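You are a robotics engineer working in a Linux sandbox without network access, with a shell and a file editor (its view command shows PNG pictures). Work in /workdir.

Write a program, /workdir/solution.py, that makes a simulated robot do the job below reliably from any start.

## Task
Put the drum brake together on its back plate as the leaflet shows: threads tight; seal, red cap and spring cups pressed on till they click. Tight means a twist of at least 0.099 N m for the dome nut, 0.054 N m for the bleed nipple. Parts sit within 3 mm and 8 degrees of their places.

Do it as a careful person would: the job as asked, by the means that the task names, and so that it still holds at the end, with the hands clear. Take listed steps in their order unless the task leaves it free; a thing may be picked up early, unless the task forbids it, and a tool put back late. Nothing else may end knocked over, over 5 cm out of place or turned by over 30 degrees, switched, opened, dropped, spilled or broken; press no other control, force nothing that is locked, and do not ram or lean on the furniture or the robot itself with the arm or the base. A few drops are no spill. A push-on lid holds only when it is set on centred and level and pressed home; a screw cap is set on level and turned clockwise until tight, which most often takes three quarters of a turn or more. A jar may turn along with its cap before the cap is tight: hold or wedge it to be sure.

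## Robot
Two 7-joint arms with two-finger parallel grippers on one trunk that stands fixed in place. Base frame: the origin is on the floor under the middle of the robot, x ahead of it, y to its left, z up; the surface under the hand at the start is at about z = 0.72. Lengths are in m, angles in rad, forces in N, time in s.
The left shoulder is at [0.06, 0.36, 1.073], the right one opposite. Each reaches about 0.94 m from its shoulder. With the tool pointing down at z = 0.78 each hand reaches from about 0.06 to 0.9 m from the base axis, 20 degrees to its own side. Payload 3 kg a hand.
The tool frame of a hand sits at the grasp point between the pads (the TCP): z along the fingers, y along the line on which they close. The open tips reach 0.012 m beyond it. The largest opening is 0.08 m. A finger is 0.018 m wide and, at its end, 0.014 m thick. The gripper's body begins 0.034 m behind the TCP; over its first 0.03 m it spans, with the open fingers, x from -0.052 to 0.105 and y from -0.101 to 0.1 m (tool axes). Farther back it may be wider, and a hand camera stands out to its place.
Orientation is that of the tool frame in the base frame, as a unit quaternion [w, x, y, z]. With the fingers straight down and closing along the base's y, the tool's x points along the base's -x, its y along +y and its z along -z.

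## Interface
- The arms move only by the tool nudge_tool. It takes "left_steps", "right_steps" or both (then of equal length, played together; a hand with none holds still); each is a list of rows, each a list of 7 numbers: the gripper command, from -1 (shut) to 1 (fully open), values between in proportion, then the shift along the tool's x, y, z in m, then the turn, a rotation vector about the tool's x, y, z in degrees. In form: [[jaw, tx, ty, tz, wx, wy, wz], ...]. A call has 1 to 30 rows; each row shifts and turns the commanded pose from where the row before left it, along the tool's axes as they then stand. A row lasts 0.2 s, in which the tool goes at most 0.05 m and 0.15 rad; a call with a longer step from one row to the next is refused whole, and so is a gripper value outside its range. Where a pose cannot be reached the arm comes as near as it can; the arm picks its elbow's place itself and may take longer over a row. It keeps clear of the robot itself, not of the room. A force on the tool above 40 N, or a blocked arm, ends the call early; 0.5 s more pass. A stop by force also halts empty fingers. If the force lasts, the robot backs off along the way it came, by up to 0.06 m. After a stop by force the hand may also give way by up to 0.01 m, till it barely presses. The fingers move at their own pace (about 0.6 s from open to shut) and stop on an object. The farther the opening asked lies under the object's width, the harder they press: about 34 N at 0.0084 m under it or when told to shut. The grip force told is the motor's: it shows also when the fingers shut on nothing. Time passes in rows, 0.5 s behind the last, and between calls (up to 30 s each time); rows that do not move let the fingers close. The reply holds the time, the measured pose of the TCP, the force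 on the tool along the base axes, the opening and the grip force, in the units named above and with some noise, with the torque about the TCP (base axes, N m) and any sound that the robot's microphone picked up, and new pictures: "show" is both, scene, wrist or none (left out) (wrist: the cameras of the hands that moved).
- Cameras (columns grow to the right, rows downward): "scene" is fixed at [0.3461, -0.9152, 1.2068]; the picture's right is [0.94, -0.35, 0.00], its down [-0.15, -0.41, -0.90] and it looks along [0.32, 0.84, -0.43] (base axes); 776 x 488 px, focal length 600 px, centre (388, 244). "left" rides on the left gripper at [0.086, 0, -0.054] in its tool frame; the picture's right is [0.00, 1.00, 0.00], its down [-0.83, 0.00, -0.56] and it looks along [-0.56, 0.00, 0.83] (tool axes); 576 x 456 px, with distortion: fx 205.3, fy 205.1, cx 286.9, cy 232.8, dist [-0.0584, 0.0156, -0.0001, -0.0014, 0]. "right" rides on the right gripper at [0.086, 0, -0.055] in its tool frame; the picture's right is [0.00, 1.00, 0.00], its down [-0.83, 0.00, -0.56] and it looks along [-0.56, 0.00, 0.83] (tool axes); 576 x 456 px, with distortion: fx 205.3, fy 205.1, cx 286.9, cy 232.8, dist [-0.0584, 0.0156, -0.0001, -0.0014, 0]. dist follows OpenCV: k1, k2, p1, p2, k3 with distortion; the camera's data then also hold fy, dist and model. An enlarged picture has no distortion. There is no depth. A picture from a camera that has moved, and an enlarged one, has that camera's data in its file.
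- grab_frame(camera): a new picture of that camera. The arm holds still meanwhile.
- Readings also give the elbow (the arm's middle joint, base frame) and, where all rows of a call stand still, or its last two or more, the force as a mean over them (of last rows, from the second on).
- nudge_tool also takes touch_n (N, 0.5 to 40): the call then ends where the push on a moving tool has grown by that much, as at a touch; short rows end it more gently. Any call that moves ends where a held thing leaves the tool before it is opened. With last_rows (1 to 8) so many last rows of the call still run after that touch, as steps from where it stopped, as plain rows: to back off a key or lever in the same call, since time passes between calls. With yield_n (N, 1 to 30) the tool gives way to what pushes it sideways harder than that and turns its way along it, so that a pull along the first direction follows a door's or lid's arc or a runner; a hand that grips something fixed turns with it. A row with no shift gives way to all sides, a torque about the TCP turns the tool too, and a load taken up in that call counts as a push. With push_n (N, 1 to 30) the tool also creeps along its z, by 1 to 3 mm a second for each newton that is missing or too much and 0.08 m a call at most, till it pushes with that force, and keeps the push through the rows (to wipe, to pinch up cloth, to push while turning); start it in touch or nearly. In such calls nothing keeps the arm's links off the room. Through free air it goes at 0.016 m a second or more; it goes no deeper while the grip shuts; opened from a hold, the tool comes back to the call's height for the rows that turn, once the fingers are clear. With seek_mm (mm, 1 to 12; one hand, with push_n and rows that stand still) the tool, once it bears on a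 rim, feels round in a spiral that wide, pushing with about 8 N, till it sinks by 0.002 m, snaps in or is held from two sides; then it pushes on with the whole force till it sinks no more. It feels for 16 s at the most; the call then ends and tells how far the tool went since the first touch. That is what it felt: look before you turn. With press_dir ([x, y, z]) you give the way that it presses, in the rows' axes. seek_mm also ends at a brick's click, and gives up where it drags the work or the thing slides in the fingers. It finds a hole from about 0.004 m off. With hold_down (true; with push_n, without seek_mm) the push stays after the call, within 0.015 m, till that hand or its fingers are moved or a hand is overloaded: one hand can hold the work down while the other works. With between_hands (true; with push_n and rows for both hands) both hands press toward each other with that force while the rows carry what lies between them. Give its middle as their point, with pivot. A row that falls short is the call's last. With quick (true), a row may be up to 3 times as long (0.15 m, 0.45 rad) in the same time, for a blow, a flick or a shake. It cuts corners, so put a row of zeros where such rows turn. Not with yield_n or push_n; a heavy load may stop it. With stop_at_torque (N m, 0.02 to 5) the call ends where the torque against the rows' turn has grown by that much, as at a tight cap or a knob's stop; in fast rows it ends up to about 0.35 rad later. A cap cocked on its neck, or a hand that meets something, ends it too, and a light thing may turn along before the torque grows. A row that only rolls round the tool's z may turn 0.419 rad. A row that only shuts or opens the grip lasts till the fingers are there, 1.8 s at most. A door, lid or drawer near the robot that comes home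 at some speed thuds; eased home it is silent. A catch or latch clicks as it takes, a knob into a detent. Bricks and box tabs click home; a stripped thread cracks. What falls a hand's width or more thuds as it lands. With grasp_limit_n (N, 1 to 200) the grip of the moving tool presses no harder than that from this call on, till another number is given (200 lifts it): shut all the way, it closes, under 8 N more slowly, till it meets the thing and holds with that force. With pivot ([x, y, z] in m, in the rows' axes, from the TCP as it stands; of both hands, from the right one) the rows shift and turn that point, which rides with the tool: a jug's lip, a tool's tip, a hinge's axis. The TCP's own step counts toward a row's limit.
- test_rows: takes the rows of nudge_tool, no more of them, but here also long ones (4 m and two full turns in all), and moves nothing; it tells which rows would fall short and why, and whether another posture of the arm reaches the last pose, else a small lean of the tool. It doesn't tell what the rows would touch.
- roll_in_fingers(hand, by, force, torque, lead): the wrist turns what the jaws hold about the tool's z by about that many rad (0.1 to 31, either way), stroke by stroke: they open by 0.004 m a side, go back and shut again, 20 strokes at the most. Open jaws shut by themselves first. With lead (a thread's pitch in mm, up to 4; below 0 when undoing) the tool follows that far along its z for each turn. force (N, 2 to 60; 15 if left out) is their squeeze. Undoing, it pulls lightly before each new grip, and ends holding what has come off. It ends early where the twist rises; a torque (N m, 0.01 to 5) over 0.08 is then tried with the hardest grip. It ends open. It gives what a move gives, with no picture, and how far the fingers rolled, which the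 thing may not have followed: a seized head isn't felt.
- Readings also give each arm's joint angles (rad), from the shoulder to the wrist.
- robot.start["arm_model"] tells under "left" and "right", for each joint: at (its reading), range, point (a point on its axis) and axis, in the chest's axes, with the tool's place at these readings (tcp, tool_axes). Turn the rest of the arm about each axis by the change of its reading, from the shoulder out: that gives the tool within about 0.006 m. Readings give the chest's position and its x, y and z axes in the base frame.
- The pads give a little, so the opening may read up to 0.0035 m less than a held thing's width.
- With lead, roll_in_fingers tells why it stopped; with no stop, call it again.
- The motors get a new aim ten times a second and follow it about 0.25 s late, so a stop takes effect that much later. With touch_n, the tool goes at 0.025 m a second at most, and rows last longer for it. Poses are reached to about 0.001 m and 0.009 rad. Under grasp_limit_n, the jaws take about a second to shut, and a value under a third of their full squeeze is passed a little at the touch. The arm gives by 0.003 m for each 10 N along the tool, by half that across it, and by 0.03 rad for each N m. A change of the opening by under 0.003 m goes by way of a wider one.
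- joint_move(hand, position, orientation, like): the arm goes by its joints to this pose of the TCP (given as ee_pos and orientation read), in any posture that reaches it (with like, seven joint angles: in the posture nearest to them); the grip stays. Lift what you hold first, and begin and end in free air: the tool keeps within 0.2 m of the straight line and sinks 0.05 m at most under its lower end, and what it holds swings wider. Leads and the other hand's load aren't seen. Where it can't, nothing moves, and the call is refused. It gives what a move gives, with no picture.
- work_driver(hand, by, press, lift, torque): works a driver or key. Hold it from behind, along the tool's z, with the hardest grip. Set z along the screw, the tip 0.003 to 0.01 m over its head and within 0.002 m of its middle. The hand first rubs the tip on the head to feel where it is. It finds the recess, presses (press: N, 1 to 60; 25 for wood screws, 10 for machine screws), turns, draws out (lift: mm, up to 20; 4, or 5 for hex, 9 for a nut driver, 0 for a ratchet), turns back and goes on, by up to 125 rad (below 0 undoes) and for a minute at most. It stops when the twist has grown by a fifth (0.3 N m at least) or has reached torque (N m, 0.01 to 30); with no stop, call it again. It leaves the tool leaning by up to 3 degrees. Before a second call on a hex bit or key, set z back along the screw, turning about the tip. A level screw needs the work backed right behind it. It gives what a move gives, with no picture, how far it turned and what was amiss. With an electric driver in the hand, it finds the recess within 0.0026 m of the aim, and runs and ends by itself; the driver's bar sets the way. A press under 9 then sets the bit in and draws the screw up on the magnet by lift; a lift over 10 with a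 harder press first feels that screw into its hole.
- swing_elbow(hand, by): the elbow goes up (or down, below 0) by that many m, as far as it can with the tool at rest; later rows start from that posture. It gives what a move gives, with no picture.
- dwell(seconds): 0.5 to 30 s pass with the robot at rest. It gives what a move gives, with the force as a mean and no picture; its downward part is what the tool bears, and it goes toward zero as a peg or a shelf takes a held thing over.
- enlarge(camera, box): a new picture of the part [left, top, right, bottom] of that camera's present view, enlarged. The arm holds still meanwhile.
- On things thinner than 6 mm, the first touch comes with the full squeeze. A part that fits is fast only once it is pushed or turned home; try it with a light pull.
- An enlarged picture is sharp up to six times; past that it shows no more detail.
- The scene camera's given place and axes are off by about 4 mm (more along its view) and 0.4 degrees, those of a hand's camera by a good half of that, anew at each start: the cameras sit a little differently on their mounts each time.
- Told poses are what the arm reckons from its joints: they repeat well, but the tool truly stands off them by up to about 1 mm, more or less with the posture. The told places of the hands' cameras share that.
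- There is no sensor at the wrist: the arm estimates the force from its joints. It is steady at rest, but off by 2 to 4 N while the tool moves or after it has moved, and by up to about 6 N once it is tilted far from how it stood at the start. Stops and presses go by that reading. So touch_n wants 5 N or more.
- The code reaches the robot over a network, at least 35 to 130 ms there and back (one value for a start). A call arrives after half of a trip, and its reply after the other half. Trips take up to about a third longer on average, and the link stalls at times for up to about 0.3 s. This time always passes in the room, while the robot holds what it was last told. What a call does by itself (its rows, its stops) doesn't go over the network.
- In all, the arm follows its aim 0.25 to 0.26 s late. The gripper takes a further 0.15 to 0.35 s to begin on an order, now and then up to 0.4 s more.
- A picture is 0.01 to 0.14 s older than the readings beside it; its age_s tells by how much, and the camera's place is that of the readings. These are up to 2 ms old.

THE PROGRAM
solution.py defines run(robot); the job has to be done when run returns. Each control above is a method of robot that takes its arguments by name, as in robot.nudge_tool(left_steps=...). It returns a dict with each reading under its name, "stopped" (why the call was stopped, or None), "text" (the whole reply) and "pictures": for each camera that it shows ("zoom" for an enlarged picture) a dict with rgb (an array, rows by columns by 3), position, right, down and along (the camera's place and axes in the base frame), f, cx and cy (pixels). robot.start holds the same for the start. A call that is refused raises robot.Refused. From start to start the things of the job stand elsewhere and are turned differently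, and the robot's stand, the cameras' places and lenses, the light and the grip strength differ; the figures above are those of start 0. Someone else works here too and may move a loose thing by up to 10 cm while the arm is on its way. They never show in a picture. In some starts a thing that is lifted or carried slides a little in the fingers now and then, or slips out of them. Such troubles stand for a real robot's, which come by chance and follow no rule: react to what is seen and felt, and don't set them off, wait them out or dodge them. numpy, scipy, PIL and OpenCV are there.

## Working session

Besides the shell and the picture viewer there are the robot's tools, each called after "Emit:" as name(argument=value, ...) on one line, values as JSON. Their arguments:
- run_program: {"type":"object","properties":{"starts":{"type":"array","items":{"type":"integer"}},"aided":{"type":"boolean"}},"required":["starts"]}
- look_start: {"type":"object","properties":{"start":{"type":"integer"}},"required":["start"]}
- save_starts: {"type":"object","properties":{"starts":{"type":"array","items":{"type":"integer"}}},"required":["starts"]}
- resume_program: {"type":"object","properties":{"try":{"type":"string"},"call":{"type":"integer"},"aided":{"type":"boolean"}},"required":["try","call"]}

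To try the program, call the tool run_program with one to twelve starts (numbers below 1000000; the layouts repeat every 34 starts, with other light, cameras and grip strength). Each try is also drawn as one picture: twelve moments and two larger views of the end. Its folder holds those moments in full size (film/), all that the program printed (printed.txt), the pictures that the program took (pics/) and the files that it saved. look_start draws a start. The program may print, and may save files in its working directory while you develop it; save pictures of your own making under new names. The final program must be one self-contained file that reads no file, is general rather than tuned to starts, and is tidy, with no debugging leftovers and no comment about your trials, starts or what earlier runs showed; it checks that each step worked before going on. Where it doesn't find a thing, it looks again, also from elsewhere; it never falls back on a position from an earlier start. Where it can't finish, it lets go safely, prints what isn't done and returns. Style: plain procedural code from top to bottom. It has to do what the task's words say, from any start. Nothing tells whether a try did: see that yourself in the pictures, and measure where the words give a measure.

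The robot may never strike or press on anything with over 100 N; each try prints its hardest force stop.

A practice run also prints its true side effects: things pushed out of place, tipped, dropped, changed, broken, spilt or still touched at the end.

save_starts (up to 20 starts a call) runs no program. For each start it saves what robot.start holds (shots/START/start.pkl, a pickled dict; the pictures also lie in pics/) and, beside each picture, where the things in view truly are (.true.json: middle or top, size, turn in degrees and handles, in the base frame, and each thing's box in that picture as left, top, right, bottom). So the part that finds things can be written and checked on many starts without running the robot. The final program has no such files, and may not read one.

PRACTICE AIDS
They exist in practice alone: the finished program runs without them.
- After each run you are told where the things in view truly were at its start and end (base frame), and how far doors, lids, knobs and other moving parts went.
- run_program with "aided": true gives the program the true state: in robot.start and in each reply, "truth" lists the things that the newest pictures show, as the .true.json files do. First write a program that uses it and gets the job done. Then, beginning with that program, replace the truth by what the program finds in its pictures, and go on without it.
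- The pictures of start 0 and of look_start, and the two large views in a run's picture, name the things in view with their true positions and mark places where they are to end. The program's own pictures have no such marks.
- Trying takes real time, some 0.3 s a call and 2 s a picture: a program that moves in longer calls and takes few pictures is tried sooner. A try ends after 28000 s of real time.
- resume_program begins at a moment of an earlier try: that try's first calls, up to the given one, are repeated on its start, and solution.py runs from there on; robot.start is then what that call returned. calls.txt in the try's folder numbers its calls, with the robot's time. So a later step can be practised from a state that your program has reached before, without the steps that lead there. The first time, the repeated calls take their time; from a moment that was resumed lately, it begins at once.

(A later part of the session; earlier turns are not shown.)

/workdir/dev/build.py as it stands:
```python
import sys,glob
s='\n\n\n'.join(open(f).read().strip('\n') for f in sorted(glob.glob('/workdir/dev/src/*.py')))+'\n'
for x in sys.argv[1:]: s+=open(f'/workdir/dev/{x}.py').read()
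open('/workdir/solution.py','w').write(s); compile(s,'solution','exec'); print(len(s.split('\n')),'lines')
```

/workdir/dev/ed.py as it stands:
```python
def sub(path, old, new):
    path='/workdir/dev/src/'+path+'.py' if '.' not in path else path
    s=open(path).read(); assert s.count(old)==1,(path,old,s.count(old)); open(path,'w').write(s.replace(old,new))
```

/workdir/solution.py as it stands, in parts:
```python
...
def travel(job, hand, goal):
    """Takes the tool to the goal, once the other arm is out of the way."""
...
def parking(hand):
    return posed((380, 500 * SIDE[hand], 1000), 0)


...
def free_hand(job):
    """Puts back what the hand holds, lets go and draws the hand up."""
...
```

```bash
sed -n 960,1440p /workdir/solution.py
```

```text
def sight(job, hand, thing, within=6):
    """Looks at a resting thing from close by and corrects its pose; tells whether it may be there."""
    view = look(job, hand, thing.pose[:3, 3], 2 * (thing.body["radius"] + within) + 10)
    thing.pose = settled(thing.kind, thing.pose)
    if screened(job, thing, view):
        return True
    tilt = 0.3 if abs(thing.pose[2, :3]).max() > 0.9999 else 3
    families = [[shift(x, y) @ thing.pose @ turn(z=spin) for x, y in grid(within, 1)] for spin in trial_spins(thing)]
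    pose, met = refit(job, thing, [view], [3, 3, 0.6, tilt, tilt, 6], families)
    if met > SURE:
        thing.pose = pose
    return met > SURE


def sight_held(job, view):
    """Corrects the pose of the held thing in the fingers; tells whether it is there.

    A thing slides along the fingers, and the camera judges the depth of a small one poorly, so a shift across them
    needs good evidence.
    """
    held = job.held
    thing, here = held.thing, tool(job, held.hand)
    thing.pose = here @ held.gripped
    axes, large = np.kron(np.eye(2), here[:3, :3]), thing.body["radius"] > 30
    fits = []
    for across, give in ([0], 0.1), (np.arange(-4, 4.1, 0.8), 1.5):
        families = [[here @ shift(x, 0, z) @ held.gripped @ turn(z=spin) for x in across for z in np.arange(-3, 9, 0.6)]
                    for spin in (trial_spins(thing) if len(thing.kind.twins) == 6 else [0])]
        spread = [give, 0.5, 0.7, 0.7, 4, 0.7] if large else [give, 0.5, 0.7, 2, 4, 4]
        fits.append(refit(job, thing, [view], axes @ np.diag(np.square(spread)) @ axes.T, families))
    (along, met_along), (free, met_free) = fits
    trusted = met_free > met_along + (0 if large else 0.1) or length(step_between(along, free)[:3]) < 1.2
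    pose, met = (free, met_free) if trusted else (along, met_along)
    if met > SURE:
        thing.pose, held.place = pose, inverse(here) @ pose
    return met > SURE


def move_plate(job, pose):
    job.plate.pose = pose
    for thing in job.things:
        if thing.seat is not None:
            thing.pose = pose @ thing.seat


def look_plate(job, hand):
    return look(job, hand, carry(job.plate.pose, (0, 0, 30)), 210)


def sight_plate(job, views, within=4):
    """Corrects the pose of the plate and of all that is on it; tells whether it is there."""
    if job.held:
        job.held.thing.pose = tool(job, job.held.hand) @ job.held.place
    family = [shift(x, y) @ job.plate.pose for x, y in grid(within, 1)]
    pose, met = refit(job, job.plate, views, [3, 3, 1, 0.3, 0.3, 3], [family])
    if met > SURE:
        move_plate(job, pose)
    return met > SURE


def sight_seated(job, thing, views):
    pose, met = refit(job, thing, views, [1, 1, 0.3, 0.5, 0.5, 1.5], [])
    if met > SURE:
        thing.pose, thing.seat = pose, inverse(job.plate.pose) @ pose
    return met > SURE


def mates(job, kind):
    return [thing for thing in job.things if thing.seat is not None and thing.body is kind.onto]


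def seat_pose(job, kind, seat):
    """Where the seat is, given the play of the parts that it lies in."""
    pose = job.plate.pose @ seat
    sockets = np.array([carry(mate.pose, kind.socket) for mate in mates(job, kind)])
    if len(sockets) == 2:
        pose = pose @ turn(z=(bearing(sockets[0] - sockets[1]) - bearing(pose[:3, 0]) + 90) % 180 - 90)
    if len(sockets):
        pose[:2, 3] = sockets.mean(0)[:2]
    return pose


def on_seat(job, thing, seat, height):
    """Whether the thing is in line with its seat, and all of it less than this height above its place there."""
    goals = seat_pose(job, thing.kind, seat) @ np.array(thing.kind.twins)
    goal = min(goals, key=lambda goal: length(step_between(goal, thing.pose)[3:]))
    step, rise = step_between(goal, thing.pose), carry(thing.pose - goal, thing.body["points"])[:, 2].max()
    askew = length(step[3:5] if len(thing.kind.twins) > 2 else step[3:])
    return length(step[:2]) < 2.6 and step[2] > -4.5 and rise < height + 0.5 and askew < 7


def check_seat(job, thing, seat, height):
    """Draws the hand back and makes sure that the thing is on its seat."""
    hand, on_plate = job.busy, inverse(job.plate.pose) @ thing.pose
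    ascend(job, hand, 25)
    views = [look(job, hand, thing.pose[:3, 3], 2 * thing.body["radius"] + 20), look_plate(job, hand)]
    if not sight_plate(job, views):
        thing.missing = True
        lose(job.plate)
    poses = [pose @ turn(z=spin) for pose in (thing.pose, job.plate.pose @ on_plate) for spin in trial_spins(thing)]
    if thing.body is STRUT:
        poses += [shift(z=2) @ pose @ turn(y=slope) for pose in poses[3:] for slope in (-4.5, 4.5)]
    families = [[shift(x, y) @ pose for x, y in grid(3, 1)] for pose in poses]
    thing.pose, met = refit(job, thing, views[:1], [1.5, 1.5, 0.6, 2, 2, 6], families)
    if met < SURE or not on_seat(job, thing, seat, height):
        raise Setback(f"the {thing.kind.name} is not on its seat")


# ---------------------------------------------------------------- finding things

NADIR = turn(x=180)
OVERVIEWS = [(640, 330), (640, -300), (640, 0)]
TILES = [(x, y) for row, y in enumerate((0, -210, -420, 220, 440)) for x in (430, 620, 810)[::(-1) ** row]]
OUTSKIRTS = [(x, side * y) for side in (1, -1)
             for x, y in ((810, 640), (620, 640), (430, 640), (250, 520), (250, 310), (250, 100))]
CERTAIN, LIKELY, HOPELESS = 0.5, 0.43, 0.25
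FREELY = [3, 3, 3, 8, 8, 8]
MAP_SIZE = 690
DIRECTIONS = circle(1, sides=8).astype(np.float32)
STENCIL_RADIUS, STENCIL_REACH = 18, 26

# The table and the plate: the height of each floor, and that at which things on it are mapped.
STOREYS = [(TABLE, TABLE + 15), (TABLE + PLATE_FLOOR, TABLE + 43)]


def tints(rgb):
    """By how much red exceeds green, and green blue, in each pixel."""
    colour = cv2.GaussianBlur(rgb.astype(np.float32), (0, 0), 0.8) + 4
    return -np.diff(colour, axis=2) / colour.sum(2, keepdims=True)


def likeness(rgb, tint):
    """How well each pixel has this tint."""
    return np.exp(-0.5 * np.sum(np.square(tints(rgb) - np.float32(tint)), 2) / (0.04 + 0.2 * length(tint)) ** 2)


def balanced(job, view):
    return cv2.convertScaleAbs(view["rgb"] / job.white[view["hand"]])


def plan_view(eye, point, scale, size):
    """A blank view straight down from the eye, with the point in its middle and that many pixels to a mm there."""
    canvas = np.zeros((size, size), np.uint8)
    view = dict(pose=shift(*eye) @ NADIR, f=(eye[2] - point[2]) * scale, centre=0, image=canvas)
    view["centre"] = (size - 1) / 2 - project(view, point)[0]
    return view


def redrawn(picture, view, plan):
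    """A picture of one view as another from the same place would show it."""
    old, new = (np.c_[np.eye(3, 2) * each["f"], [*each["centre"], 1]] @ each["pose"][:3, :3].T for each in (view, plan))
    return cv2.warpPerspective(picture, new @ inverse(old), plan["image"].shape, borderMode=cv2.BORDER_REPLICATE)


def silhouette(view, points):
    """The pixels of a view that are covered by a body with these points on it."""
    canvas, pixels = np.zeros_like(view["image"]), project(view, points)[0]
    canvas[tuple(np.round(pixels[in_picture(view, pixels, 0), ::-1].T).astype(int))] = 1
    return cv2.morphologyEx(canvas, cv2.MORPH_CLOSE, np.ones((4, 4)))


def known_edges(job, plan):
    """The edges of the things that are known already, as vectors of twice their angle."""
    field = np.zeros((*plan["image"].shape, 2), np.float32)
    for thing in others(job):
        seen, _ = edges_in_view(thing.body, thing.pose, plan, most=2500)
        pixels, normals, _ = edge_pixels(thing.body, thing.pose, plan, seen)
        for pixel, vector in zip(pixels.round().astype(int).tolist(), doubled(normals).tolist()):
            cv2.circle(field, pixel, 3, vector, -1)
    return field


def shrunk(picture, size):
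    return cv2.resize(picture, (size, size), interpolation=cv2.INTER_AREA)


def padded(layer, size):
    return np.pad(cv2.GaussianBlur(shrunk(layer.astype(np.float32), size), (0, 0), 0.6), STENCIL_REACH)


def looks_like(kind, rgb):
    """How well each pixel of a map suits this kind; a shiny thing mirrors any colour, but stands out from around it."""
    colour = likeness(rgb, kind.tint)
    if kind.finish == "dark":
        shade = np.log(rgb.mean(2) + 8)
        return colour * np.clip(0.3 + 0.7 * (np.median(shade) - shade), 0, 1.2)
    if kind.finish == "shiny":
        contrast = abs(developed(rgb) - developed(cv2.medianBlur(rgb, 71))).mean(2)
        return (0.6 + 0.4 * colour) * np.clip(cv2.dilate(contrast, np.ones((3, 3))) / 4 - 0.2, 0, 1.3)
    return colour


def mapped(job, chart, view, level):
    """The view straight down on a chart's area at this level, and a picture as it shows there."""
    plan = plan_view(view["pose"][:3, 3], np.r_[chart.middle, level], MAP_SIZE / 2 / chart.reach, MAP_SIZE)
    return plan, redrawn(balanced(job, view), view, plan)


def changes(rgb, earlier):
    """How clearly each pixel differs from all those near it in an earlier map."""
    new, old, near = developed(rgb), developed(earlier), np.ones((5, 5))
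    return np.clip(np.maximum(new - cv2.dilate(old, near), cv2.erode(old, near) - new).max(2) - 0.4, 0, 1)


def map_layers(job, kind, chart, floor, level):
    """A map at the scale of the kind's stencils: unexplained edges in each direction, colour, the tray and changes."""
    plan, rgb = mapped(job, chart, chart.view, level)
    size = int(round(2 * chart.reach * STENCIL_RADIUS / kind.body["radius"]))
    fine = min(3 * size, MAP_SIZE)
    small, known = shrunk(rgb, fine), shrunk(known_edges(job, plan), fine)
    field = edge_field(developed(small), 0.5, 0.4)
    strength = np.linalg.norm(field, axis=2, keepdims=True) + 1e-6
    novelty = 1 - 0.85 * np.maximum(np.sum(field * known, 2, keepdims=True) / strength, 0) ** 2
    edges = (novelty * strength * np.maximum(field @ DIRECTIONS.T / strength, 0) ** 2).astype(np.float32)
    edges = cv2.dilate(edges, np.ones((int(2 * fine / size) | 1,) * 2))
    edges -= 0.5 * edges.mean(2, keepdims=True)
    parts = [carry(thing.pose, thing.body["cloud"]) for thing in others(job) if thing.kind.grasps]
    free = 1 - cv2.dilate(silhouette(plan, np.concatenate([np.empty((0, 3)), *parts])), np.ones((7, 7)))
    look_alike = looks_like(kind, rgb) * (free if kind.finish and floor == TABLE else 1)
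    tray = cv2.blur(np.float32(np.all(tints(rgb) < TRAY_BLUE, 2)), (91, 91)) > 0.25
    changed = changes(rgb, mapped(job, chart, chart.earlier, level)[1]) * free
    shown = padded(redrawn(np.pad(np.ones_like(chart.view["rgb"][6:, 6:, 0]), 3), chart.view, plan), size)
    layers = (padded(layer, size) for layer in (*edges.transpose(2, 0, 1), look_alike, tray, changed))
    return np.array([layer * shown + np.average(layer, weights=shown) * (1 - shown) for layer in layers])


def lying_poses(kind, askew):
    """All the ways in which a thing may lie, as far as they look different, each after a handicap for being unusual.

    askew: a large part may also lean on something.
    """
    large = kind.body["radius"] > 30
    tilts = [(0, 0)]
    if askew and large and kind.seats:
        tilts += [*circle(24, sides=6), *circle(48, sides=10), *circle(76, sides=12)]
    ways, seen, twins = [], np.empty((0, 9)), np.array(kind.twins)
    for tilt, (index, rest), yaw in product(tilts, enumerate(kind.rests), range(0, 360, 10 if large else 15)):
        pose, leans = turn(z=yaw) @ turn(*tilt) @ rest, any(tilt)
        if (seen @ pose[:3, :3].ravel()).max(initial=0) < (2.95 if leans else 2.98):
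            ways.append((0.04 * (index > 0) + 0.04 * leans, pose))
            seen = np.r_[seen, (pose @ twins)[:, :3, :3].reshape(-1, 9)]
    return ways


def few(rows, count):
    return np.int8(rows[np.linspace(0, len(rows) - 1, min(count, len(rows))).astype(int)])


def stencil(body, pose, eye):
    """Where the body's edges, its area and its surroundings lie in the layers of a map, seen from this offset."""
    view = plan_view(eye, np.zeros(3), STENCIL_RADIUS / body["radius"], 2 * STENCIL_REACH + 1)
    seen, _ = edges_in_view(body, pose, view, most=300)
    pixels, normals, _ = edge_pixels(body, pose, view, seen)
    edges = np.c_[np.argmax(doubled(normals) @ DIRECTIONS.T, 1), np.round(pixels[:, ::-1])].astype(int)
    edges = edges[np.sort(np.unique(edges // (2, 3, 3), axis=0, return_index=True)[1])]
    away = cv2.distanceTransform(1 - silhouette(view, carry(pose, body["cloud"])), cv2.DIST_L2, 3)
    area, around = (np.insert(np.argwhere(mask), 0, len(DIRECTIONS), 1) for mask in (away == 0, abs(away - 3) < 1))
    return few(edges, 60), few(area, 23), few(around, 23), *(few(area + (layer, 0, 0), 13) for layer in (1, 2))


def leads_in(job, kind, chart, floor, level, ways):
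    """The best matches in each cell of a map, for a thing that lies on this floor in one of these ways."""
    scale, eye = STENCIL_RADIUS / kind.body["radius"], chart.view["pose"][:3, 3]
    layers, leads = map_layers(job, kind, chart, floor, level), []
    pitch = 0.6 * chart.reach / (2 if kind.body["radius"] < 30 else 1)
    windows = np.lib.stride_tricks.sliding_window_view(layers, (int(pitch * scale) + 1,) * 2, (1, 2))
    for cell in grid(0.6 * chart.reach - pitch / 2, pitch):
        offset = tuple(np.round((eye - (*chart.middle + cell, level)) / 35) * 35)
        stencils = kind.stencils.setdefault(offset, [])
        stencils += [stencil(kind.body, pose, offset) for _, pose in ways[len(stencils):]]
        column, row = np.round((chart.reach + np.multiply(cell, (1, -1)) - pitch / 2) * scale).astype(int)
        found = []
        for (handicap, pose), parts in zip(ways, stencils):
            edges, area, around, tray, new = (windows[tuple((part + (0, row, column)).T)].mean(0) for part in parts)
            colour = 0.2 * np.minimum(area, 1) + 0.25 * np.minimum(area - around, 0.7)
            _, score, _, peak = cv2.minMaxLoc((edges + colour) * (1 + 1.5 * new) - 0.7 * np.maximum(tray - 0.4, 0))
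            spot = np.r_[chart.middle + ((np.add(peak, (column, row)) + 0.5) / scale - chart.reach) * (1, -1), level]
            if floor == TABLE or length(spot[:2] - job.plate.pose[:2, 3]) < PLATE_RADIUS + 10:
                found.append(SimpleNamespace(score=score - handicap, pose=shift(*spot) @ pose, ray=spot - eye,
                                             floor=floor, view=chart.view))
        leads += sorted(found, key=lambda lead: -lead.score)[:80]
    return leads


def grounded(body, pose, ray, floor):
    """The pose, moved along a line of sight till the body lies on the floor."""
    return shift(*ray / ray[2] * (lowered(body, pose, floor)[2, 3] - pose[2, 3])) @ pose


def is_known(job, kind, lead):
    """Whether the lead is in line with a thing of its kind that has been found already."""
    eye = lead.view["pose"][:3, 3]
    sight_line = unit(lead.pose[:3, 3] - eye)
    return any(length(np.cross(known.pose[:3, 3] - eye, sight_line)) < min(0.6 * kind.body["radius"], 15)
               for known in others(job) if known.kind is kind)


def shortlist(job, kind, charts, askew):
    """Groups of leads, one for each place where the thing may be, the likeliest first.

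    askew: the thing may have come to rest anyhow, also on the plate.
    """
    radius, ways, leads, groups = kind.body["radius"], lying_poses(kind, askew), [], []
    for chart in charts:
        on_plate = askew and kind.seats and length(chart.middle - job.plate.pose[:2, 3]) < 190
        for floor, level in STOREYS[:2 if on_plate else 1]:
            leads += [lead for lead in leads_in(job, kind, chart, floor, level, ways) if not is_known(job, kind, lead)]
    leads.sort(key=lambda lead: -lead.score)
    spots, unused = np.array([lead.pose[:2, 3] for lead in leads]), np.ones(len(leads), bool)
    tumbled = askew and kind.seats and radius > 30
    give = [6, 6, 20, 15, 15, 10] if tumbled else [3, 3, 8, 5, 5, 8]
    while unused.any() and len(groups) < (40 if radius < 30 else 12):
        near = np.flatnonzero(unused & (np.linalg.norm(spots - spots[unused.argmax()], axis=1) < 4 + 0.4 * radius))
        unused[near] = False
        group = [leads[index] for index in near[:24]]
        for lead in group if tumbled else group[:4]:
            start = grounded(kind.body, lead.pose, lead.ray, lead.floor + 4)
            lead.pose, met = fit(kind.body, start, [lead.view], give, 1 + radius / 15)
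            lead.score += met * (2 if tumbled else 1) * (not is_known(job, kind, lead))
        groups.append(sorted(group, key=lambda lead: -lead.score))
    return sorted(groups, key=lambda group: -group[0].score)


def view_of(job, hand, point, height, back, heading, size):
    """Looks down on a point from that high and that far back, tipped toward the robot as far as the reach needs."""
    outward = turn(z=bearing(from_shoulder(hand, shift(*point))))
    upright = turn(z=heading) @ posed((-back, 0, height), 0)
    poses = [shift(*point) @ outward @ turn(y=-tip) @ inverse(outward) @ upright for tip in range(0, 50, 5)]
    pose = next((pose for pose in poses if slack(hand, pose) > 12), poses[-1])
    away = from_shoulder(hand, pose)[:2]
    pose = shift(*unit(away) * max(FOLDED - length(away), 0)) @ pose
    travel(job, hand, raised(job, hand, pose, safe_height(job)))
    return look(job, hand, np.array(point, float), size)


def scan(job, spots, swing, wide):
    """Maps of the table round these spots; wide ones are for the plate and the boards."""
    height, back, size, reach = (430, 165, 540, 380) if wide else (245, 74, 280, 230)
    charts = []
    for spot in spots:
        hand = "left" if spot[1] > 0 else "right"
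        view = view_of(job, hand, (*spot, TABLE), height, back, -swing * SIDE[hand], size)
        colour = np.median(view["rgb"], (0, 1))
        job.white.setdefault(hand, colour / colour.mean())
        earlier = job.first_views.setdefault((*spot, swing), view)
        charts.append(SimpleNamespace(middle=np.array(spot), reach=reach, view=view, earlier=earlier))
    return charts


def scattered(poses, count, reach, tilt, rise=(0, 0, 0)):
    """Poses strewn round the given ones, and up to `rise` away from them."""
    dice = np.random.default_rng(count)
    tries = np.array(poses)[np.arange(count) % len(poses)]
    tries[:, :3, :3] = Rotation.from_rotvec(np.radians(dice.normal(0, tilt, (count, 3)))).as_matrix() @ tries[:, :3, :3]
    tries[:, :3, 3] += dice.normal(0, reach, (count, 3)) + dice.random((count, 1)) ** 2 * rise
    tries[count // 2] = poses[0]
    return tries


def close_fits(job, thing, starts, views, blur, reach, tilt, rise=(0, 0, 0)):
    """Searches round the starting poses from coarse to fine; returns the best few poses."""
    body, swarms, poses = thing.body, [], []
    for start in starts:
        tries = scattered([start], 700, reach, tilt, rise)
        scores = agreement(body, tries, views, blur)
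        swarms.append((scores.max(), tries[np.argsort(-scores)[:12]]))
    for _, swarm in sorted(swarms, key=lambda scored: -scored[0])[:8]:
        for share in 0.6, 0.35, 0.2:
            tries = scattered(swarm, 400, np.multiply(reach, share), np.multiply(tilt, share))
            swarm = likeliest(body, tries, views, blur * share, 10)
        give = FREELY if thing.kind.seats else [3, 3, 1, 0.3, 0.3, 5]
        poses.append(fit(body, swarm[0], views, give, 0.5 + blur / 2, screens_for(job, thing, swarm[0]))[0])
    return poses


def turnabouts(kind, pose):
    """Other ways in which a part might lie at about the same place."""
    if len(kind.twins) <= 2:
        return [pose @ turn(x=angle) for angle in range(0, 360, 20)]
    ends = [pose @ shift(z=z) @ turn(x=angle) for z in (-7, 0, 7) for angle in (0, 180)]
    return ends + [shift(*pose[:3, 3]) @ turn(z=yaw) @ turn(x=tilt) @ turn(z=spin)
                   for tilt, pitch in ((0, 360), (45, 45), (90, 30), (135, 90), (180, 360))
                   for yaw in range(0, 360, pitch) for spin in ((0, 30) if len(kind.twins) == 6 else (0,))]


def turned_fits(thing, pose, views):
    """The best few poses that come of turning the thing about."""
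    blur = 0.8 + thing.body["radius"] / 100
    starts = [likeliest(thing.body, scattered([start], 500, 2.8, 1), views, blur, 1)[0]
              for start in turnabouts(thing.kind, pose)]
    fits = [fit(thing.body, start, views, FREELY, 2 * blur - 0.3) for start in starts]
    return [pose for pose, _ in sorted(fits, key=lambda found: -found[1])[:6]]


def has_room(job, thing, pose):
    """Whether the thing could lie like that, above the table and outside everything else."""
    core = carry(pose, 0.8 * thing.body["cloud"])
    for other in others(job, thing):
        if other.kind is thing.kind and length(other.pose[:3, 3] - pose[:3, 3]) < 10:
            return False
        if inside(other.body, carry(inverse(other.pose), core + 1.5 * UP)).mean() > 0.3:
            return False
    return core[:, 2].min() > TABLE - 2


def tint_share(job, thing, pose, view):
    pixels = project(view, carry(pose, 0.85 * thing.body["cloud"]))[0]
    column, row = np.round(pixels[in_picture(view, pixels)]).astype(int).T
    return likeness(balanced(job, view), thing.kind.tint)[row, column].sum() / (len(row) + 1)


def sureness(job, thing, pose, views):
    """How well the pictures bear out the pose, by edges and by colour, with some allowance for what may be hidden."""
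    whole, bare = (fit(thing.body, pose, views, [0.01] * 6, 0.3, screens)[1]
                   for screens in ((), screens_for(job, thing, pose)))
    tint = np.mean([tint_share(job, thing, pose, view) for view in views])
    return has_room(job, thing, pose) * (min(bare, 1.4 * whole) + 0.2 * (min(tint, 0.7) - 0.6) - max(0.35 - tint, 0))


def evidence(body, sure, pose, views):
    """The length of edge that is met beyond chance; it tells which end of a round part is up."""
    return (sure - 0.33) * sum(len(edges_in_view(body, pose, view, most=3000)[0]) for view in views)


def best_fit(job, thing, starts, ray, views):
    """How surely the thing is near these poses or their line of sight, and its pose.

    It is tried at rest on each floor first, then raised and tilted, then turned about.
    """
    kind, body, blur = thing.kind, thing.body, 0.7 + thing.body["radius"] / 25

    def best(poses):
        return max(((sureness(job, thing, pose, views), pose) for pose in poses), key=lambda found: found[0])

    floors = TABLE + np.array([0, BOARD_TOP, PLATE_FLOOR] if kind.seats else [0])
    resting = [grounded(body, at_rest(kind, start), ray, floor) for start in starts[:12] for floor in floors]
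    sharpness = 0.6 if kind.seats else 1
    sure, pose = best(close_fits(job, thing, resting, views, sharpness * blur, (1.5 * blur, 1.5 * blur, 0), (0, 0, 5)))
    if sure < 0.64 and kind.seats:
        direct = [fit(body, start, views, [3, 3, 6, 8, 8, 8], blur)[0] for start in starts[:3]]
        lifted = close_fits(job, thing, starts, views, blur, (2 * blur, 2 * blur, blur), (7, 7, 5), 45 * ray / ray[2])
        sure, pose = best([pose, *direct, *lifted])
    if 0.15 < sure < 0.64 and any(abs(rest[2, 2]) < 0.9 for rest in kind.rests):
        sure, pose = best([pose, *turned_fits(thing, pose, views)])
    if sure > HOPELESS and len(kind.twins) == len(ROUND):
        flipped = best(fit(body, pose @ turn(x=180) @ shift(z=z), views, FREELY, 1.3)[0] for z in (-2, 0, 2))
        return max((sure, pose), flipped, key=lambda found: evidence(body, *found, views))
    return sure, pose


def examine(job, thing, starts, ray, swing):
    """Looks at a place closely from two sides; returns how surely the thing is there, and its pose."""
    radius, point = thing.body["radius"], starts[0][:3, 3] + 8 * ray / ray[2]
    reach = {hand: from_shoulder(hand, shift(*point))[:2] for hand in HANDS}
    hand = min(HANDS, key=lambda hand: max(length(reach[hand]), 700) - 20 * (hand == job.busy))
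    outward = bearing(reach[hand]) - swing * SIDE[hand]
    set_jaws(job, hand, 80)
    views = [view_of(job, hand, point, 65 + radius, 0, outward + side, 2 * radius + 55) for side in (-40, 40)]
    return best_fit(job, thing, starts, ray, views)


def fallen(job, thing):
    """Poses straight under where the thing last was, from the highest thing that could stop its fall to the table."""
    lowest = carry(thing.pose, thing.body["points"])[:, 2].min()
    points = np.concatenate([np.empty((0, 3)), *clouds(job, thing)])
    near = np.linalg.norm(points[:, :2] - thing.pose[:2, 3], axis=1) < thing.body["radius"]
    highest = points[near & (points[:, 2] < lowest + 1), 2].max(initial=TABLE)
    return [lowered(thing.body, thing.pose, floor) for floor in np.arange(highest, TABLE - 3, -6)]


def sightings(job, thing, charts):
    """Examines ever more places: where the thing last was or what the maps show, then in new maps from other sides."""
    wide, body, missed = not thing.kind.seats, thing.body, []
    everywhere = OVERVIEWS if wide else TILES
    passes = [([], 0, 5), (everywhere, 0, 6), (everywhere, 50, 9), ([] if wide else OUTSKIRTS, 0, 3),
              (everywhere, -30, 12)]
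    if not charts:
        spots = np.clip(thing.pose[:2, 3] + np.r_[[(0, 0)], circle(120, sides=4)], (250, -640), (830, 640))
        yield examine(job, thing, fallen(job, thing), UP, 0)
```

```bash
sed -n 1440,1965p /workdir/solution.py
```

```text
        yield examine(job, thing, fallen(job, thing), UP, 0)
        passes[:1] = (spots[:1], 0, 3), (spots[1:], 45, 4)
    for number, (spots, swing, count) in enumerate(passes):
        charts += scan(job, spots, swing, wide)
        for group in shortlist(job, thing.kind, charts, len(spots) > 0):
            place = group[0].pose[:2, 3]
            misses = sum(length(place - other) < 4 + 0.4 * body["radius"] for other in missed)
            if count and misses < (2 if number < 3 else 4):
                resting = [grounded(body, lead.pose, lead.ray, lead.floor) for lead in group]
                sure, pose = examine(job, thing, [lead.pose for lead in group[:3]] + resting, group[0].ray, swing)
                yield sure, pose
                count -= 1
                if sure < LIKELY and (len(spots) or body["radius"] < 30):
                    missed += [place] * (2 if sure < HOPELESS else 1)


def find(job, thing, charts):
    """Looks for a thing till it is surely seen, or else takes its likeliest place; tells whether there was one."""
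    surest, pose = LIKELY, None
    for sure, place in sightings(job, thing, charts):
        if sure > surest:
            surest, pose = sure, place
        if surest > CERTAIN:
            break
    if pose is not None:
        thing.pose, thing.missing = settled(thing.kind, pose), False
        if thing is job.plate:
            move_plate(job, thing.pose)
    return pose is not None


def survey(job):
    """Finds everything that has not been found yet."""
    overviews, tiles = scan(job, OVERVIEWS, 0, True), scan(job, TILES, 0, False)
    for thing in job.things:
        if thing.missing and not find(job, thing, tiles if thing.kind.seats else overviews):
            lose(thing, "is nowhere to be seen")


# ---------------------------------------------------------------- picking up and setting down


def note_attempt(job, hand, thing, pose):
    job.attempt = SimpleNamespace(hand=hand, thing=thing, pose=pose)


def grip(job, thing, goals, **wishes):
    """Looks at the thing from close by and shuts the fingers on it, so that it can be taken to a goal."""
    hands = HANDS
    for _ in range(4):
        _, hold = best_hold(job, thing, thing.pose, goals, hands=hands, **wishes)
        if hold is None:
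            raise Cornered(f"the {thing.kind.name} cannot be taken hold of")
        hand, hands, before = hold.hand, [hold.hand], thing.pose
        note_attempt(job, hand, thing, hold.pose)
        set_jaws(job, hand, hold.wide)
        travel(job, hand, raised(job, hand, shift(z=16) @ hold.pose, min(top_of(thing), hold.pose[2, 3]) + 8))
        if not sight(job, hand, thing):
            lose(thing)
        step = step_between(before, thing.pose)
        if length(step[:3]) < 2.5 and length(step[3:]) < 4:
            break
    goal = thing.pose @ hold.twin @ inverse(hold.place)
    home_in(job, hand, shift(z=tool(job, hand)[2, 3] - goal[2, 3] - 5) @ goal)
    if descend(job, hand, tool(job, hand)[2, 3] - goal[2, 3], 2.5, 8)["stopped"]:
        if tool(job, hand)[2, 3] > goal[2, 3] + 2.5:
            raise Setback(f"the fingers met something on their way to the {thing.kind.name}")
        ascend(job, hand, 0.7)
    set_jaws(job, hand, 0)
    if not hold.least + 0.5 < opening(job, hand) < hold.width + 2.5:
        raise Setback(f"the grip on the {thing.kind.name} is not right")
    hold.pose, centred = tool(job, hand), hold.place[1, 3]
    hold.gripped = hold.place = inverse(hold.pose) @ thing.pose @ hold.twin
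    hold.place[1, 3] = centred
    return hold


def take(job, thing, goals):
    job.held = grip(job, thing, goals)
    ascend(job, job.held.hand, 22, 4)
    check_held(job, look_held(job))


def look_held(job):
    held = job.held
    return look(job, held.hand, (tool(job, held.hand) @ held.place)[:3, 3], 2 * held.thing.body["radius"] + 26)


def check_held(job, view):
    """Makes sure how the thing sits in the fingers, unless they squash it out of its shape."""
    held = job.held
    if opening(job, held.hand) > held.width - 3.5 and not sight_held(job, view):
        lose(held.thing, "has shifted in the fingers")


def release(job):
    held, job.held = job.held, None
    held.thing.pose = tool(job, held.hand) @ held.place
    set_jaws(job, held.hand, held.width + 6)


def put_back(job):
    """Returns the held thing to where it was taken from."""
    held = job.held
    travel(job, held.hand, shift(z=25) @ held.pose)
    home_in(job, held.hand, shift(z=15) @ held.pose)
    descend(job, held.hand, tool(job, held.hand)[2, 3] - held.pose[2, 3], 1.5, 5)
    release(job)


def height_over(job, goal):
    return (tool(job, job.held.hand) @ job.held.place)[2, 3] - goal[2, 3]


def choose_goal(job, goals):
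    """The goal that suits the thing best as it now sits in the fingers."""
    held = job.held
    _, goal = landing(job, held, [shift(z=2) @ goal for goal in goals], 8)
    if goal is None:
        lose(held.thing, "cannot be set down as it is held")
    goal = shift(z=-2) @ goal
    note_attempt(job, held.hand, held.thing, goal @ inverse(held.place))
    return goal


def set_down(job, goals):
    hand, thing = job.held.hand, job.held.thing
    goal = choose_goal(job, goals)
    travel(job, hand, shift(z=14) @ goal @ inverse(job.held.place))
    check_held(job, look_held(job))
    home_in(job, hand, shift(z=8) @ goal @ inverse(job.held.place))
    descend(job, hand, height_over(job, goal) + 2.5, 1, 5)
    release(job)
    glide(job, hand, tool(job, hand) @ shift(z=-16), 4)
    ascend(job, hand, 16)
    thing.pose = lowered(thing.body, at_rest(thing.kind, thing.pose))
    if not sight(job, hand, thing):
        lose(thing)


def upright_hand(job, position):
    """The hand for upright work at this place: the one in use, unless the other reaches it better."""
    return max(HANDS, key=lambda hand: min(slack(hand, posed(position, 0)), 25) + (hand == job.busy))


def touch_top(job, thing, top, width, way=(0, 0)):
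    """Sets the fingertips on a point on top of a thing, turned so that they are free to go that way."""
    middle = top + TIP * UP
    hand, points = upright_hand(job, middle), obstacles(job, middle, thing)
    poses = [posed(middle, heading, (0, lean, 0)) for heading in range(0, 360, 15) for lean in (0, -15, 15, -30)]
    costs = [strain(hand, pose, 8) + shunned(job, hand, pose)
             + sum(cramped(room(shift(*spot, -1) @ pose, points, width, width)) for spot in ((0, 0), way))
             for pose in poses]
    if min(costs) == np.inf:
        raise Cornered(f"the {thing.kind.name} cannot be got at")
    pose = poses[np.argmin(costs)]
    note_attempt(job, hand, thing, pose)
    set_jaws(job, hand, width)
    travel(job, hand, shift(z=9) @ pose)
    home_in(job, hand, shift(z=2) @ pose)
    descend(job, hand, 6, 0.7, 5)


def draw_out(job, thing):
    """Drags a thing that lies too close to something toward free space, or else slides the plate away from it."""
    here, cloud = thing.pose[:2, 3], carry(thing.pose, thing.body["cloud"])
    points = obstacles(job, thing.pose[:3, 3], thing)
    walls = cKDTree(np.r_[points[points[:, 2] > cloud[:, 2].min() + 2.5, :2], [here + (200, 0)]])

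    def space(way):
        return sum(np.minimum(walls.query(cloud[::5, :2] + share * way)[0], 30).mean() for share in (0.3, 0.6, 1))

    way = max(circle(30), key=lambda way: space(way) - way[0] / 15)
    free = np.minimum(walls.query(cloud[:, :2])[0], 20)
    top = cloud[np.argmax(cloud[:, 2] + free / 8 - np.linalg.norm(cloud[:, :2] - here, axis=1) / 20)]
    try:
        touch_top(job, thing, top, 0, way)
        glide(job, job.busy, shift(*way) @ tool(job, job.busy), 1.5, **pushing(job, job.busy, 4))
        ascend(job, job.busy, 20, 3)
        thing.pose = shift(*way * 0.7) @ thing.pose
    except Cornered:
        if thing.pose[2, 3] > TABLE + PLATE_FLOOR or length(here - job.plate.pose[:2, 3]) > PLATE_RADIUS + 30:
            lose(thing, "cannot be got at")
        bring_plate(job, here, PLATE_RADIUS + 50)
    thing.missing = True
    if not find(job, thing, []):
        lose(thing)


def free_spots(job, thing, shun):
    """A few roomy places on the table that both arms reach, the best first."""
    points = np.concatenate([shun, *(cloud[:, :2] for cloud in clouds(job, thing))])
    spots = np.array([(x, y) for x in range(390, 740, 15) for y in range(-420, 421, 15)], float)
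    space = cKDTree(points).query(spots)[0] - thing.body["radius"]
    stretch = np.hypot(spots[:, 0] - 60, abs(spots[:, 1]) + 360)
    costs = np.where(space > 12, np.maximum(stretch - 680, 0) / 3 - np.minimum(space, 70), np.inf)
    costs += np.linalg.norm(spots - thing.pose[:2, 3], axis=1) / 40
    chosen = []
    while len(chosen) < 3 and costs.min() < np.inf:
        chosen.append(spots[costs.argmin()])
        costs[np.linalg.norm(spots - chosen[-1], axis=1) < 90] = np.inf
    return chosen


def standings(kind, spot, rest, yaws=range(0, 360, 30)):
    return [lowered(kind.body, shift(*spot) @ turn(z=yaw) @ rest) for yaw in yaws]


def ways_to_leave(kind, spot, index, present, yaws=range(0, 360, 30)):
    """Poses for letting go of a part at this spot; a stout one may be left tipped, to settle on the new rest."""
    tilts = (0,)
    if index != present and kind.body is SHOE:
        tilts = (0, 22) if index == 1 else (25, 48)
    elif index != present and len(kind.twins) > 2 and kind.body is not NIPPLE:
        tilts = (10, 22)
    axis = unit(turn_of(kind.rests[index + np.sign(present - index)] @ inverse(kind.rests[index])))
    poses = [pose for tilt in tilts for pose in standings(kind, spot, turn(*axis * tilt) @ kind.rests[index], yaws)]
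    return [pose @ twin for pose in poses for twin in kind.twins[::2 if len(kind.twins) > 6 else 1]]


def onward_cost(job, thing, start, goals, index, wanted):
    """The cost of getting the thing from this rest to a goal, or else to the next rest toward the wanted one."""
    cost, _ = best_hold(job, thing, start, goals)
    if cost == np.inf and index != wanted:
        places = ways_to_leave(thing.kind, start[:2, 3], index + np.sign(wanted - index), index)
        cost = 40 + best_hold(job, thing, start, places)[0]
    return cost


def handier_places(job, thing, goals, limit, spots):
    """Sets of poses for the thing at these spots, the best first; as a last resort, any from which it settles anew."""
    kind = thing.kind
    present = nearest_rest(kind, thing.pose)[0]
    wanted = nearest_rest(kind, goals[0])[0] if goals else present if kind.body is SHOE else 0
    for index, spot in product(range(wanted, present + 1) or range(wanted, present - 1, -1), spots):
        places = ways_to_leave(kind, spot, index, present)
        if goals and best_hold(job, thing, thing.pose, places)[1]:
            costs = np.array([onward_cost(job, thing, start, goals, index, wanted)
                              for start in standings(kind, spot, kind.rests[index])])
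            places = ways_to_leave(kind, spot, index, present, 30 * np.flatnonzero(costs < min(limit, costs.min() + 4)))
        yield places
    as_it_lies = shift(*-thing.pose[:3, 3]) @ thing.pose
    tilts = (0,) if length(step_between(thing.pose, at_rest(kind, thing.pose))[3:]) > 10 else (-45, 45)
    for spot in spots if limit == np.inf else ():
        yield [pose for tilt in tilts for pose in standings(kind, spot, as_it_lies @ turn(x=tilt))]


def restand(job, thing, goals=(), limit=np.inf, shun=np.empty((0, 2))):
    """Moves the thing to a free spot, from where a goal costs less than the limit; tells whether there was one."""
    for places in handier_places(job, thing, goals, limit, free_spots(job, thing, shun)):
        if places and best_hold(job, thing, thing.pose, places)[1]:
            take(job, thing, places)
            set_down(job, places)
            return True
    return False


def fetch(job, thing, goals):
    """Picks the thing up so that it can go to a goal, after setting it down in handier ways if need be."""
    for _ in range(6):
        try:
            cost, _ = best_hold(job, thing, thing.pose, goals)
            if cost < 14 or not restand(job, thing, goals, cost - 2):
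                return take(job, thing, goals)
        except Cornered:
            draw_out(job, thing)
    lose(thing, "does not come to lie handily")


# ---------------------------------------------------------------- fitting a part

SEATED = 1.8


def seat_goals(job, kind, seat):
    """The poses in which the part may be let go at its seat; a thread is let go as soon as it is set on."""
    pose = shift(z=kind.entry - 1 if kind.torque else 0) @ seat_pose(job, kind, seat)
    return [pose @ twin for twin in kind.twins]


def line_up(job, seat):
    """Brings the held part just over its seat by sight, and returns its pose at the seat."""
    held = job.held
    hand, kind = held.hand, held.thing.kind
    twin = inverse(seat_goals(job, kind, seat)[0]) @ choose_goal(job, seat_goals(job, kind, seat))
    for _ in range(4):
        hover = shift(z=kind.entry + 11) @ seat_pose(job, kind, seat) @ twin @ inverse(held.place)
        travel(job, hand, hover)
        views = [look_held(job), look_plate(job, hand)]
        check_held(job, views[0])
        if not sight_plate(job, views):
            lose(job.plate)
        for mate in mates(job, kind):
            sight_seated(job, mate, views)
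        goal = seat_pose(job, kind, seat) @ twin
        error = step_between(hover, shift(z=kind.entry + 11) @ goal @ inverse(held.place))
        if length(error[:3]) < 2.5 and length(error[3:]) < 3:
            break
    home_in(job, hand, shift(z=kind.entry + 1) @ goal @ inverse(held.place))
    return goal


def set_on(job, seat):
    """Lowers the held part on to its seat, feels for the way in where it catches, and lets go."""
    hand, kind = job.held.hand, job.held.thing.kind
    goal = line_up(job, seat)
    job.clicked = False
    descend(job, hand, height_over(job, goal) + 3, 1, 6)
    if not kind.torque and not job.clicked and (kind.click or height_over(job, goal) > SEATED):
        press(job, hand, 10 if kind.click else 7)
    if not kind.torque and not job.clicked and height_over(job, goal) > 2:
        press(job, hand, 8, seek_mm=4)
    for force in (15, 20) if kind.click else () if kind.torque else (12,):
        if not job.clicked and (kind.click or height_over(job, goal) > SEATED):
            press(job, hand, force)
    if not kind.torque and not job.clicked and height_over(job, goal) > 4:
        raise Setback(f"the {kind.name} does not go in")
    release(job)


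def press_with_tips(job, thing):
    """Presses a part from above with the fingertips till it clicks."""
    touch_top(job, thing, np.r_[thing.pose[:2, 3], top_of(thing)], max(0, 2 * thing.body["points"][:, 0].max() - 14))
    for force in 12, 20, 28:
        if not job.clicked:
            press(job, job.busy, force)
    if not job.clicked:
        raise Setback(f"the {thing.kind.name} does not click")


def wrist_twist(job, hand):
    return attitude(hand, tool(job, hand))[2]


def roll(job, hand, angle, pace, pitch=0.0):
    """Rolls the tool clockwise about its own axis, along a thread of that pitch."""
    count = int(np.ceil(abs(angle) / pace))
    row = 0, 0, pitch * angle / 360 / count / 1000, 0, 0, angle / count
    play(job, hand, [row] * count)


def stroke(job, hand, kind, step):
    """Turns the gripped hexagon as far as the wrist goes; tells whether it is so tight as to force the jaws apart."""
    least, sweep = opening(job, hand), wrist_twist(job, hand) + 85
    for done in np.arange(0, sweep - 5, step):
        roll(job, hand, min(step, sweep - done), 8, kind.pitch)
        least = min(least, opening(job, hand))
        if opening(job, hand) > least + 0.5:
            return True
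    return False


def screw_in(job, thing, seat):
    """Turns a part that is set on its thread till it is tight, with a grip that gives way at well over that twist."""
    kind, hand = thing.kind, upright_hand(job, thing.pose[:3, 3])
    grasp = min(kind.grasps, key=lambda grasp: grasp.cost + grasp.pose[2, 2])
    squeeze = 2.6 * kind.torque / (grasp.width / 1000 / np.sqrt(3))
    upright = shift(*thing.pose[:3, 3]) @ turn(z=bearing(thing.pose[:3, 0]))
    starts = [upright @ twin @ grasp.pose for twin in kind.twins]
    start = min(starts, key=lambda pose: abs(attitude(hand, pose)[2] - 100))
    note_attempt(job, hand, thing, start)
    set_jaws(job, hand, grasp.width + 10)
    travel(job, hand, shift(z=20) @ start)
    home_in(job, hand, shift(z=12) @ start)
    descend(job, hand, tool(job, hand)[2, 3] - start[2, 3], 2, 8)
    home = seat_pose(job, kind, seat)[2, 3]
    to_go, sunk = max(thing.pose[2, 3] - home, 0), 0.0
    for _ in range(16):
        set_jaws(job, hand, 0, squeeze)
        if not -2 < opening(job, hand) - grasp.width < 3:
            raise Setback(f"the grip on the {kind.name} is not right")
        before = wrist_twist(job, hand)
        tight = stroke(job, hand, kind, 78 if to_go - sunk > 2 else 16)
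        set_jaws(job, hand, grasp.width + 10)
        if tight:
            thing.pose = shift(*start[:2, 3], home) @ turn(z=bearing(tool(job, hand)[:3, 0]))
            return
        sunk = min(sunk + kind.pitch * (before - wrist_twist(job, hand)) / 360, to_go)
        roll(job, hand, -60 * max(round((100 - wrist_twist(job, hand)) / 60), 1), 15)
        error = start[:3, 3] - sunk * UP - tool(job, hand)[:3, 3]
        if length(error) > 0.6:
            glide(job, hand, shift(*error * 0.7) @ tool(job, hand))
    raise Setback(f"the {kind.name} does not get tight")


def install(job, thing, seat):
    kind = thing.kind
    height = kind.entry + 1.5 if kind.torque or kind.click else SEATED
    if not on_seat(job, thing, seat, height):
        fetch(job, thing, seat_goals(job, kind, seat))
        set_on(job, seat)
        check_seat(job, thing, seat, height)
    if kind.torque:
        screw_in(job, thing, seat)
        check_seat(job, thing, seat, SEATED)
    if kind.click and not job.clicked:
        press_with_tips(job, thing)
        thing.pose = seat_pose(job, kind, seat)
        check_seat(job, thing, seat, SEATED)
    thing.seat = inverse(job.plate.pose) @ thing.pose


# ---------------------------------------------------------------- the job


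def drag_target(job, point, distance):
    """Where to slide the plate so that both arms reach it, that far from a point, and the parts that are in the way."""
    here = job.plate.pose[:2, 3]
    trees = [(thing, cKDTree(carry(thing.pose, thing.body["cloud"])[:, :2])) for thing in others(job, job.plate)
             if thing.seat is None]
    ways = np.array([(x, y) for x in range(-260, 21, 10) for y in range(-150, 151, 10)], float)
    paths = here + ways[:, None] * np.linspace(0.1, 1, 10)[:, None]
    stretch = np.sort([np.linalg.norm(here + ways - (60, 360 * side), axis=1) for side in (-1, 1)], axis=0)
    costs = np.maximum(stretch - 685, 0).T @ (3, 0.6) + np.linalg.norm(ways, axis=1) / 6 + 10 * ways.any(1)
    costs += 3 * np.maximum(distance - np.linalg.norm(here + ways - point, axis=1), 0)
    blocking = []
    for thing, tree in trees:
        keep = min(PLATE_RADIUS + 14, tree.query(here)[0] - 1)
        blocking.append((tree.query(paths)[0] < keep).any(1) & ways.any(1))
        costs += blocking[-1] * (25 if thing.kind.seats else 1e6)
    best = costs.argmin()
    return here + ways[best], [thing for (thing, _), blocks in zip(trees, blocking) if blocks[best]]


def bring_plate(job, point=(0, 0), distance=0):
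    """Slides the plate by its boss to where the arms can work on it upright, at least that far from a point."""
    plate = job.plate
    for _ in range(8):
        target, blockers = drag_target(job, point, distance)
        way = np.r_[target - plate.pose[:2, 3], 0]
        if length(way) < 15:
            return
        if blockers:
            lane = np.concatenate([circle(radius, plate.pose[:2, 3] + way[:2] * share)
                                   for share in np.linspace(0, 1, 12) for radius in (30, 60, 90, PLATE_RADIUS + 30)])
            if not restand(job, blockers[0], shun=lane):
                return
            continue
        hold = grip(job, plate, [shift(*way) @ plate.pose], spare=10,
                    suits=lambda pose: abs(pose[:3, 1] @ unit(way)) > 0.6)
        way[:2] = target - plate.pose[:2, 3]
        glide(job, hold.hand, shift(*way) @ tool(job, hold.hand), 6)
        move_plate(job, shift(*((tool(job, hold.hand) @ hold.place)[:2, 3] - plate.pose[:2, 3])) @ plate.pose)
        set_jaws(job, hold.hand, hold.wide)
        ascend(job, hold.hand, 45)
        if not sight(job, hold.hand, plate):
            lose(plate)


def get_ready(job):
    for hand in HANDS:
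        job.busy = None
        for heading in 0, 40, -40:
            travel(job, hand, parking(hand) @ turn(z=heading))
            if calibrate(job, hand):
                break


def fit_part(job, kind, seat):
    """Fits the nearest loose part of this kind to the seat; of the shoes, rather one that lies the right way up."""
    goal = job.plate.pose @ seat
    facing = 1000 * seat[2, 2] * (kind.body is SHOE)
    thing = min(loose(job, kind), key=lambda thing: length((thing.pose - goal)[:3, 3]) - facing * thing.pose[2, 2])
    install(job, thing, seat)


def free_hand(job):
    """Puts back what the hand holds, lets go and draws the hand up."""
    if job.held:
        put_back(job)
    else:
        set_jaws(job, job.busy, opening(job, job.busy) + 6)
    ascend(job, job.busy, 40)


def recover(job):
    """After a setback: frees the hand and finds again what may have moved, sliding the plate off what it may hide."""
    attempt, job.attempt = job.attempt, None
    if attempt and not any(thing.missing for thing in job.things):
        job.failures.append(attempt)
        attempt.thing.missing = True
    free_hand(job)
    for thing in job.things:
        if thing.missing and thing.pose is not None:
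            if not find(job, thing, []):
                if thing.kind.seats:
                    bring_plate(job, job.plate.pose[:2, 3], 125)
                lose(thing, "is nowhere to be seen")
            if thing is job.plate:
                bring_plate(job)


def persist(job, step, tries):
    """Does a step, recovering from setbacks; tells whether it got done."""
    job.attempt, job.clicked = None, False
    for attempt in range(tries):
        try:
            if attempt:
                recover(job)
            step(job)
            return True
        except Setback as setback:
            print(f"Setback: {setback}.")
    return False


def retire(job):
    if job.held or job.attempt:
        free_hand(job)
    travel(job, job.busy, parking(job.busy))


def run(robot):
    things = [SimpleNamespace(kind=kind, body=kind.body, pose=None, seat=None, missing=True)
              for kind in SEARCH_ORDER for _ in kind.seats or [None]]
    job = SimpleNamespace(robot=robot, now=dict(robot.start), jaw=dict(left=1, right=1), busy=None, held=None,
                          camera=dict(left=CAMERA, right=CAMERA), white={}, first_views={}, things=things,
                          plate=things[0], failures=[])
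    to_fit = [(kind, seat) for kind in STEPS for seat in kind.seats]
    if persist(job, get_ready, 2) and persist(job, survey, 2):
        persist(job, bring_plate, 6)
        while to_fit and persist(job, partial(fit_part, kind=to_fit[0][0], seat=to_fit[0][1]), 7):
            to_fit.pop(0)
    persist(job, retire, 2)
    print("Not done: " + ", ".join(kind.name for kind, _ in to_fit) + "." if to_fit else "The brake is put together.")
```

```bash
cd /workdir/dev; python3 - <<'E'
from ed import sub
sub('k_run','''    if job.held or job.attempt:
        free_hand(job)
    travel(job, job.busy, parking(job.busy))''','''    free_hand(job)
    travel(job, job.busy, parking(job.busy))''')
E
rm -rf src_031; cp -r src src_031; python3 build.py; python3 lint.py | grep -v top | head -3; awk 'length>120' /workdir/solution.py | wc -l; grep -n -i "pickle\|open(\|hook\|truth\|start [0-9]" /workdir/solution.py; timeout 300 python3 dry.py 35 2>&1 | tail -n 4; cp /workdir/solution.py final_031.py
```

```text
1964 lines
unused in new_kind {'seats', 'tint', 'body', 'entry', 'onto', 'grasps', 'torque', 'twins', 'rests', 'socket', 'click', 'pitch', 'finish', 'name'}
shadows in new_kind {'grasps'}
0
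Setback: the dome nut is not where it should be.
The brake is put together.
14s
```

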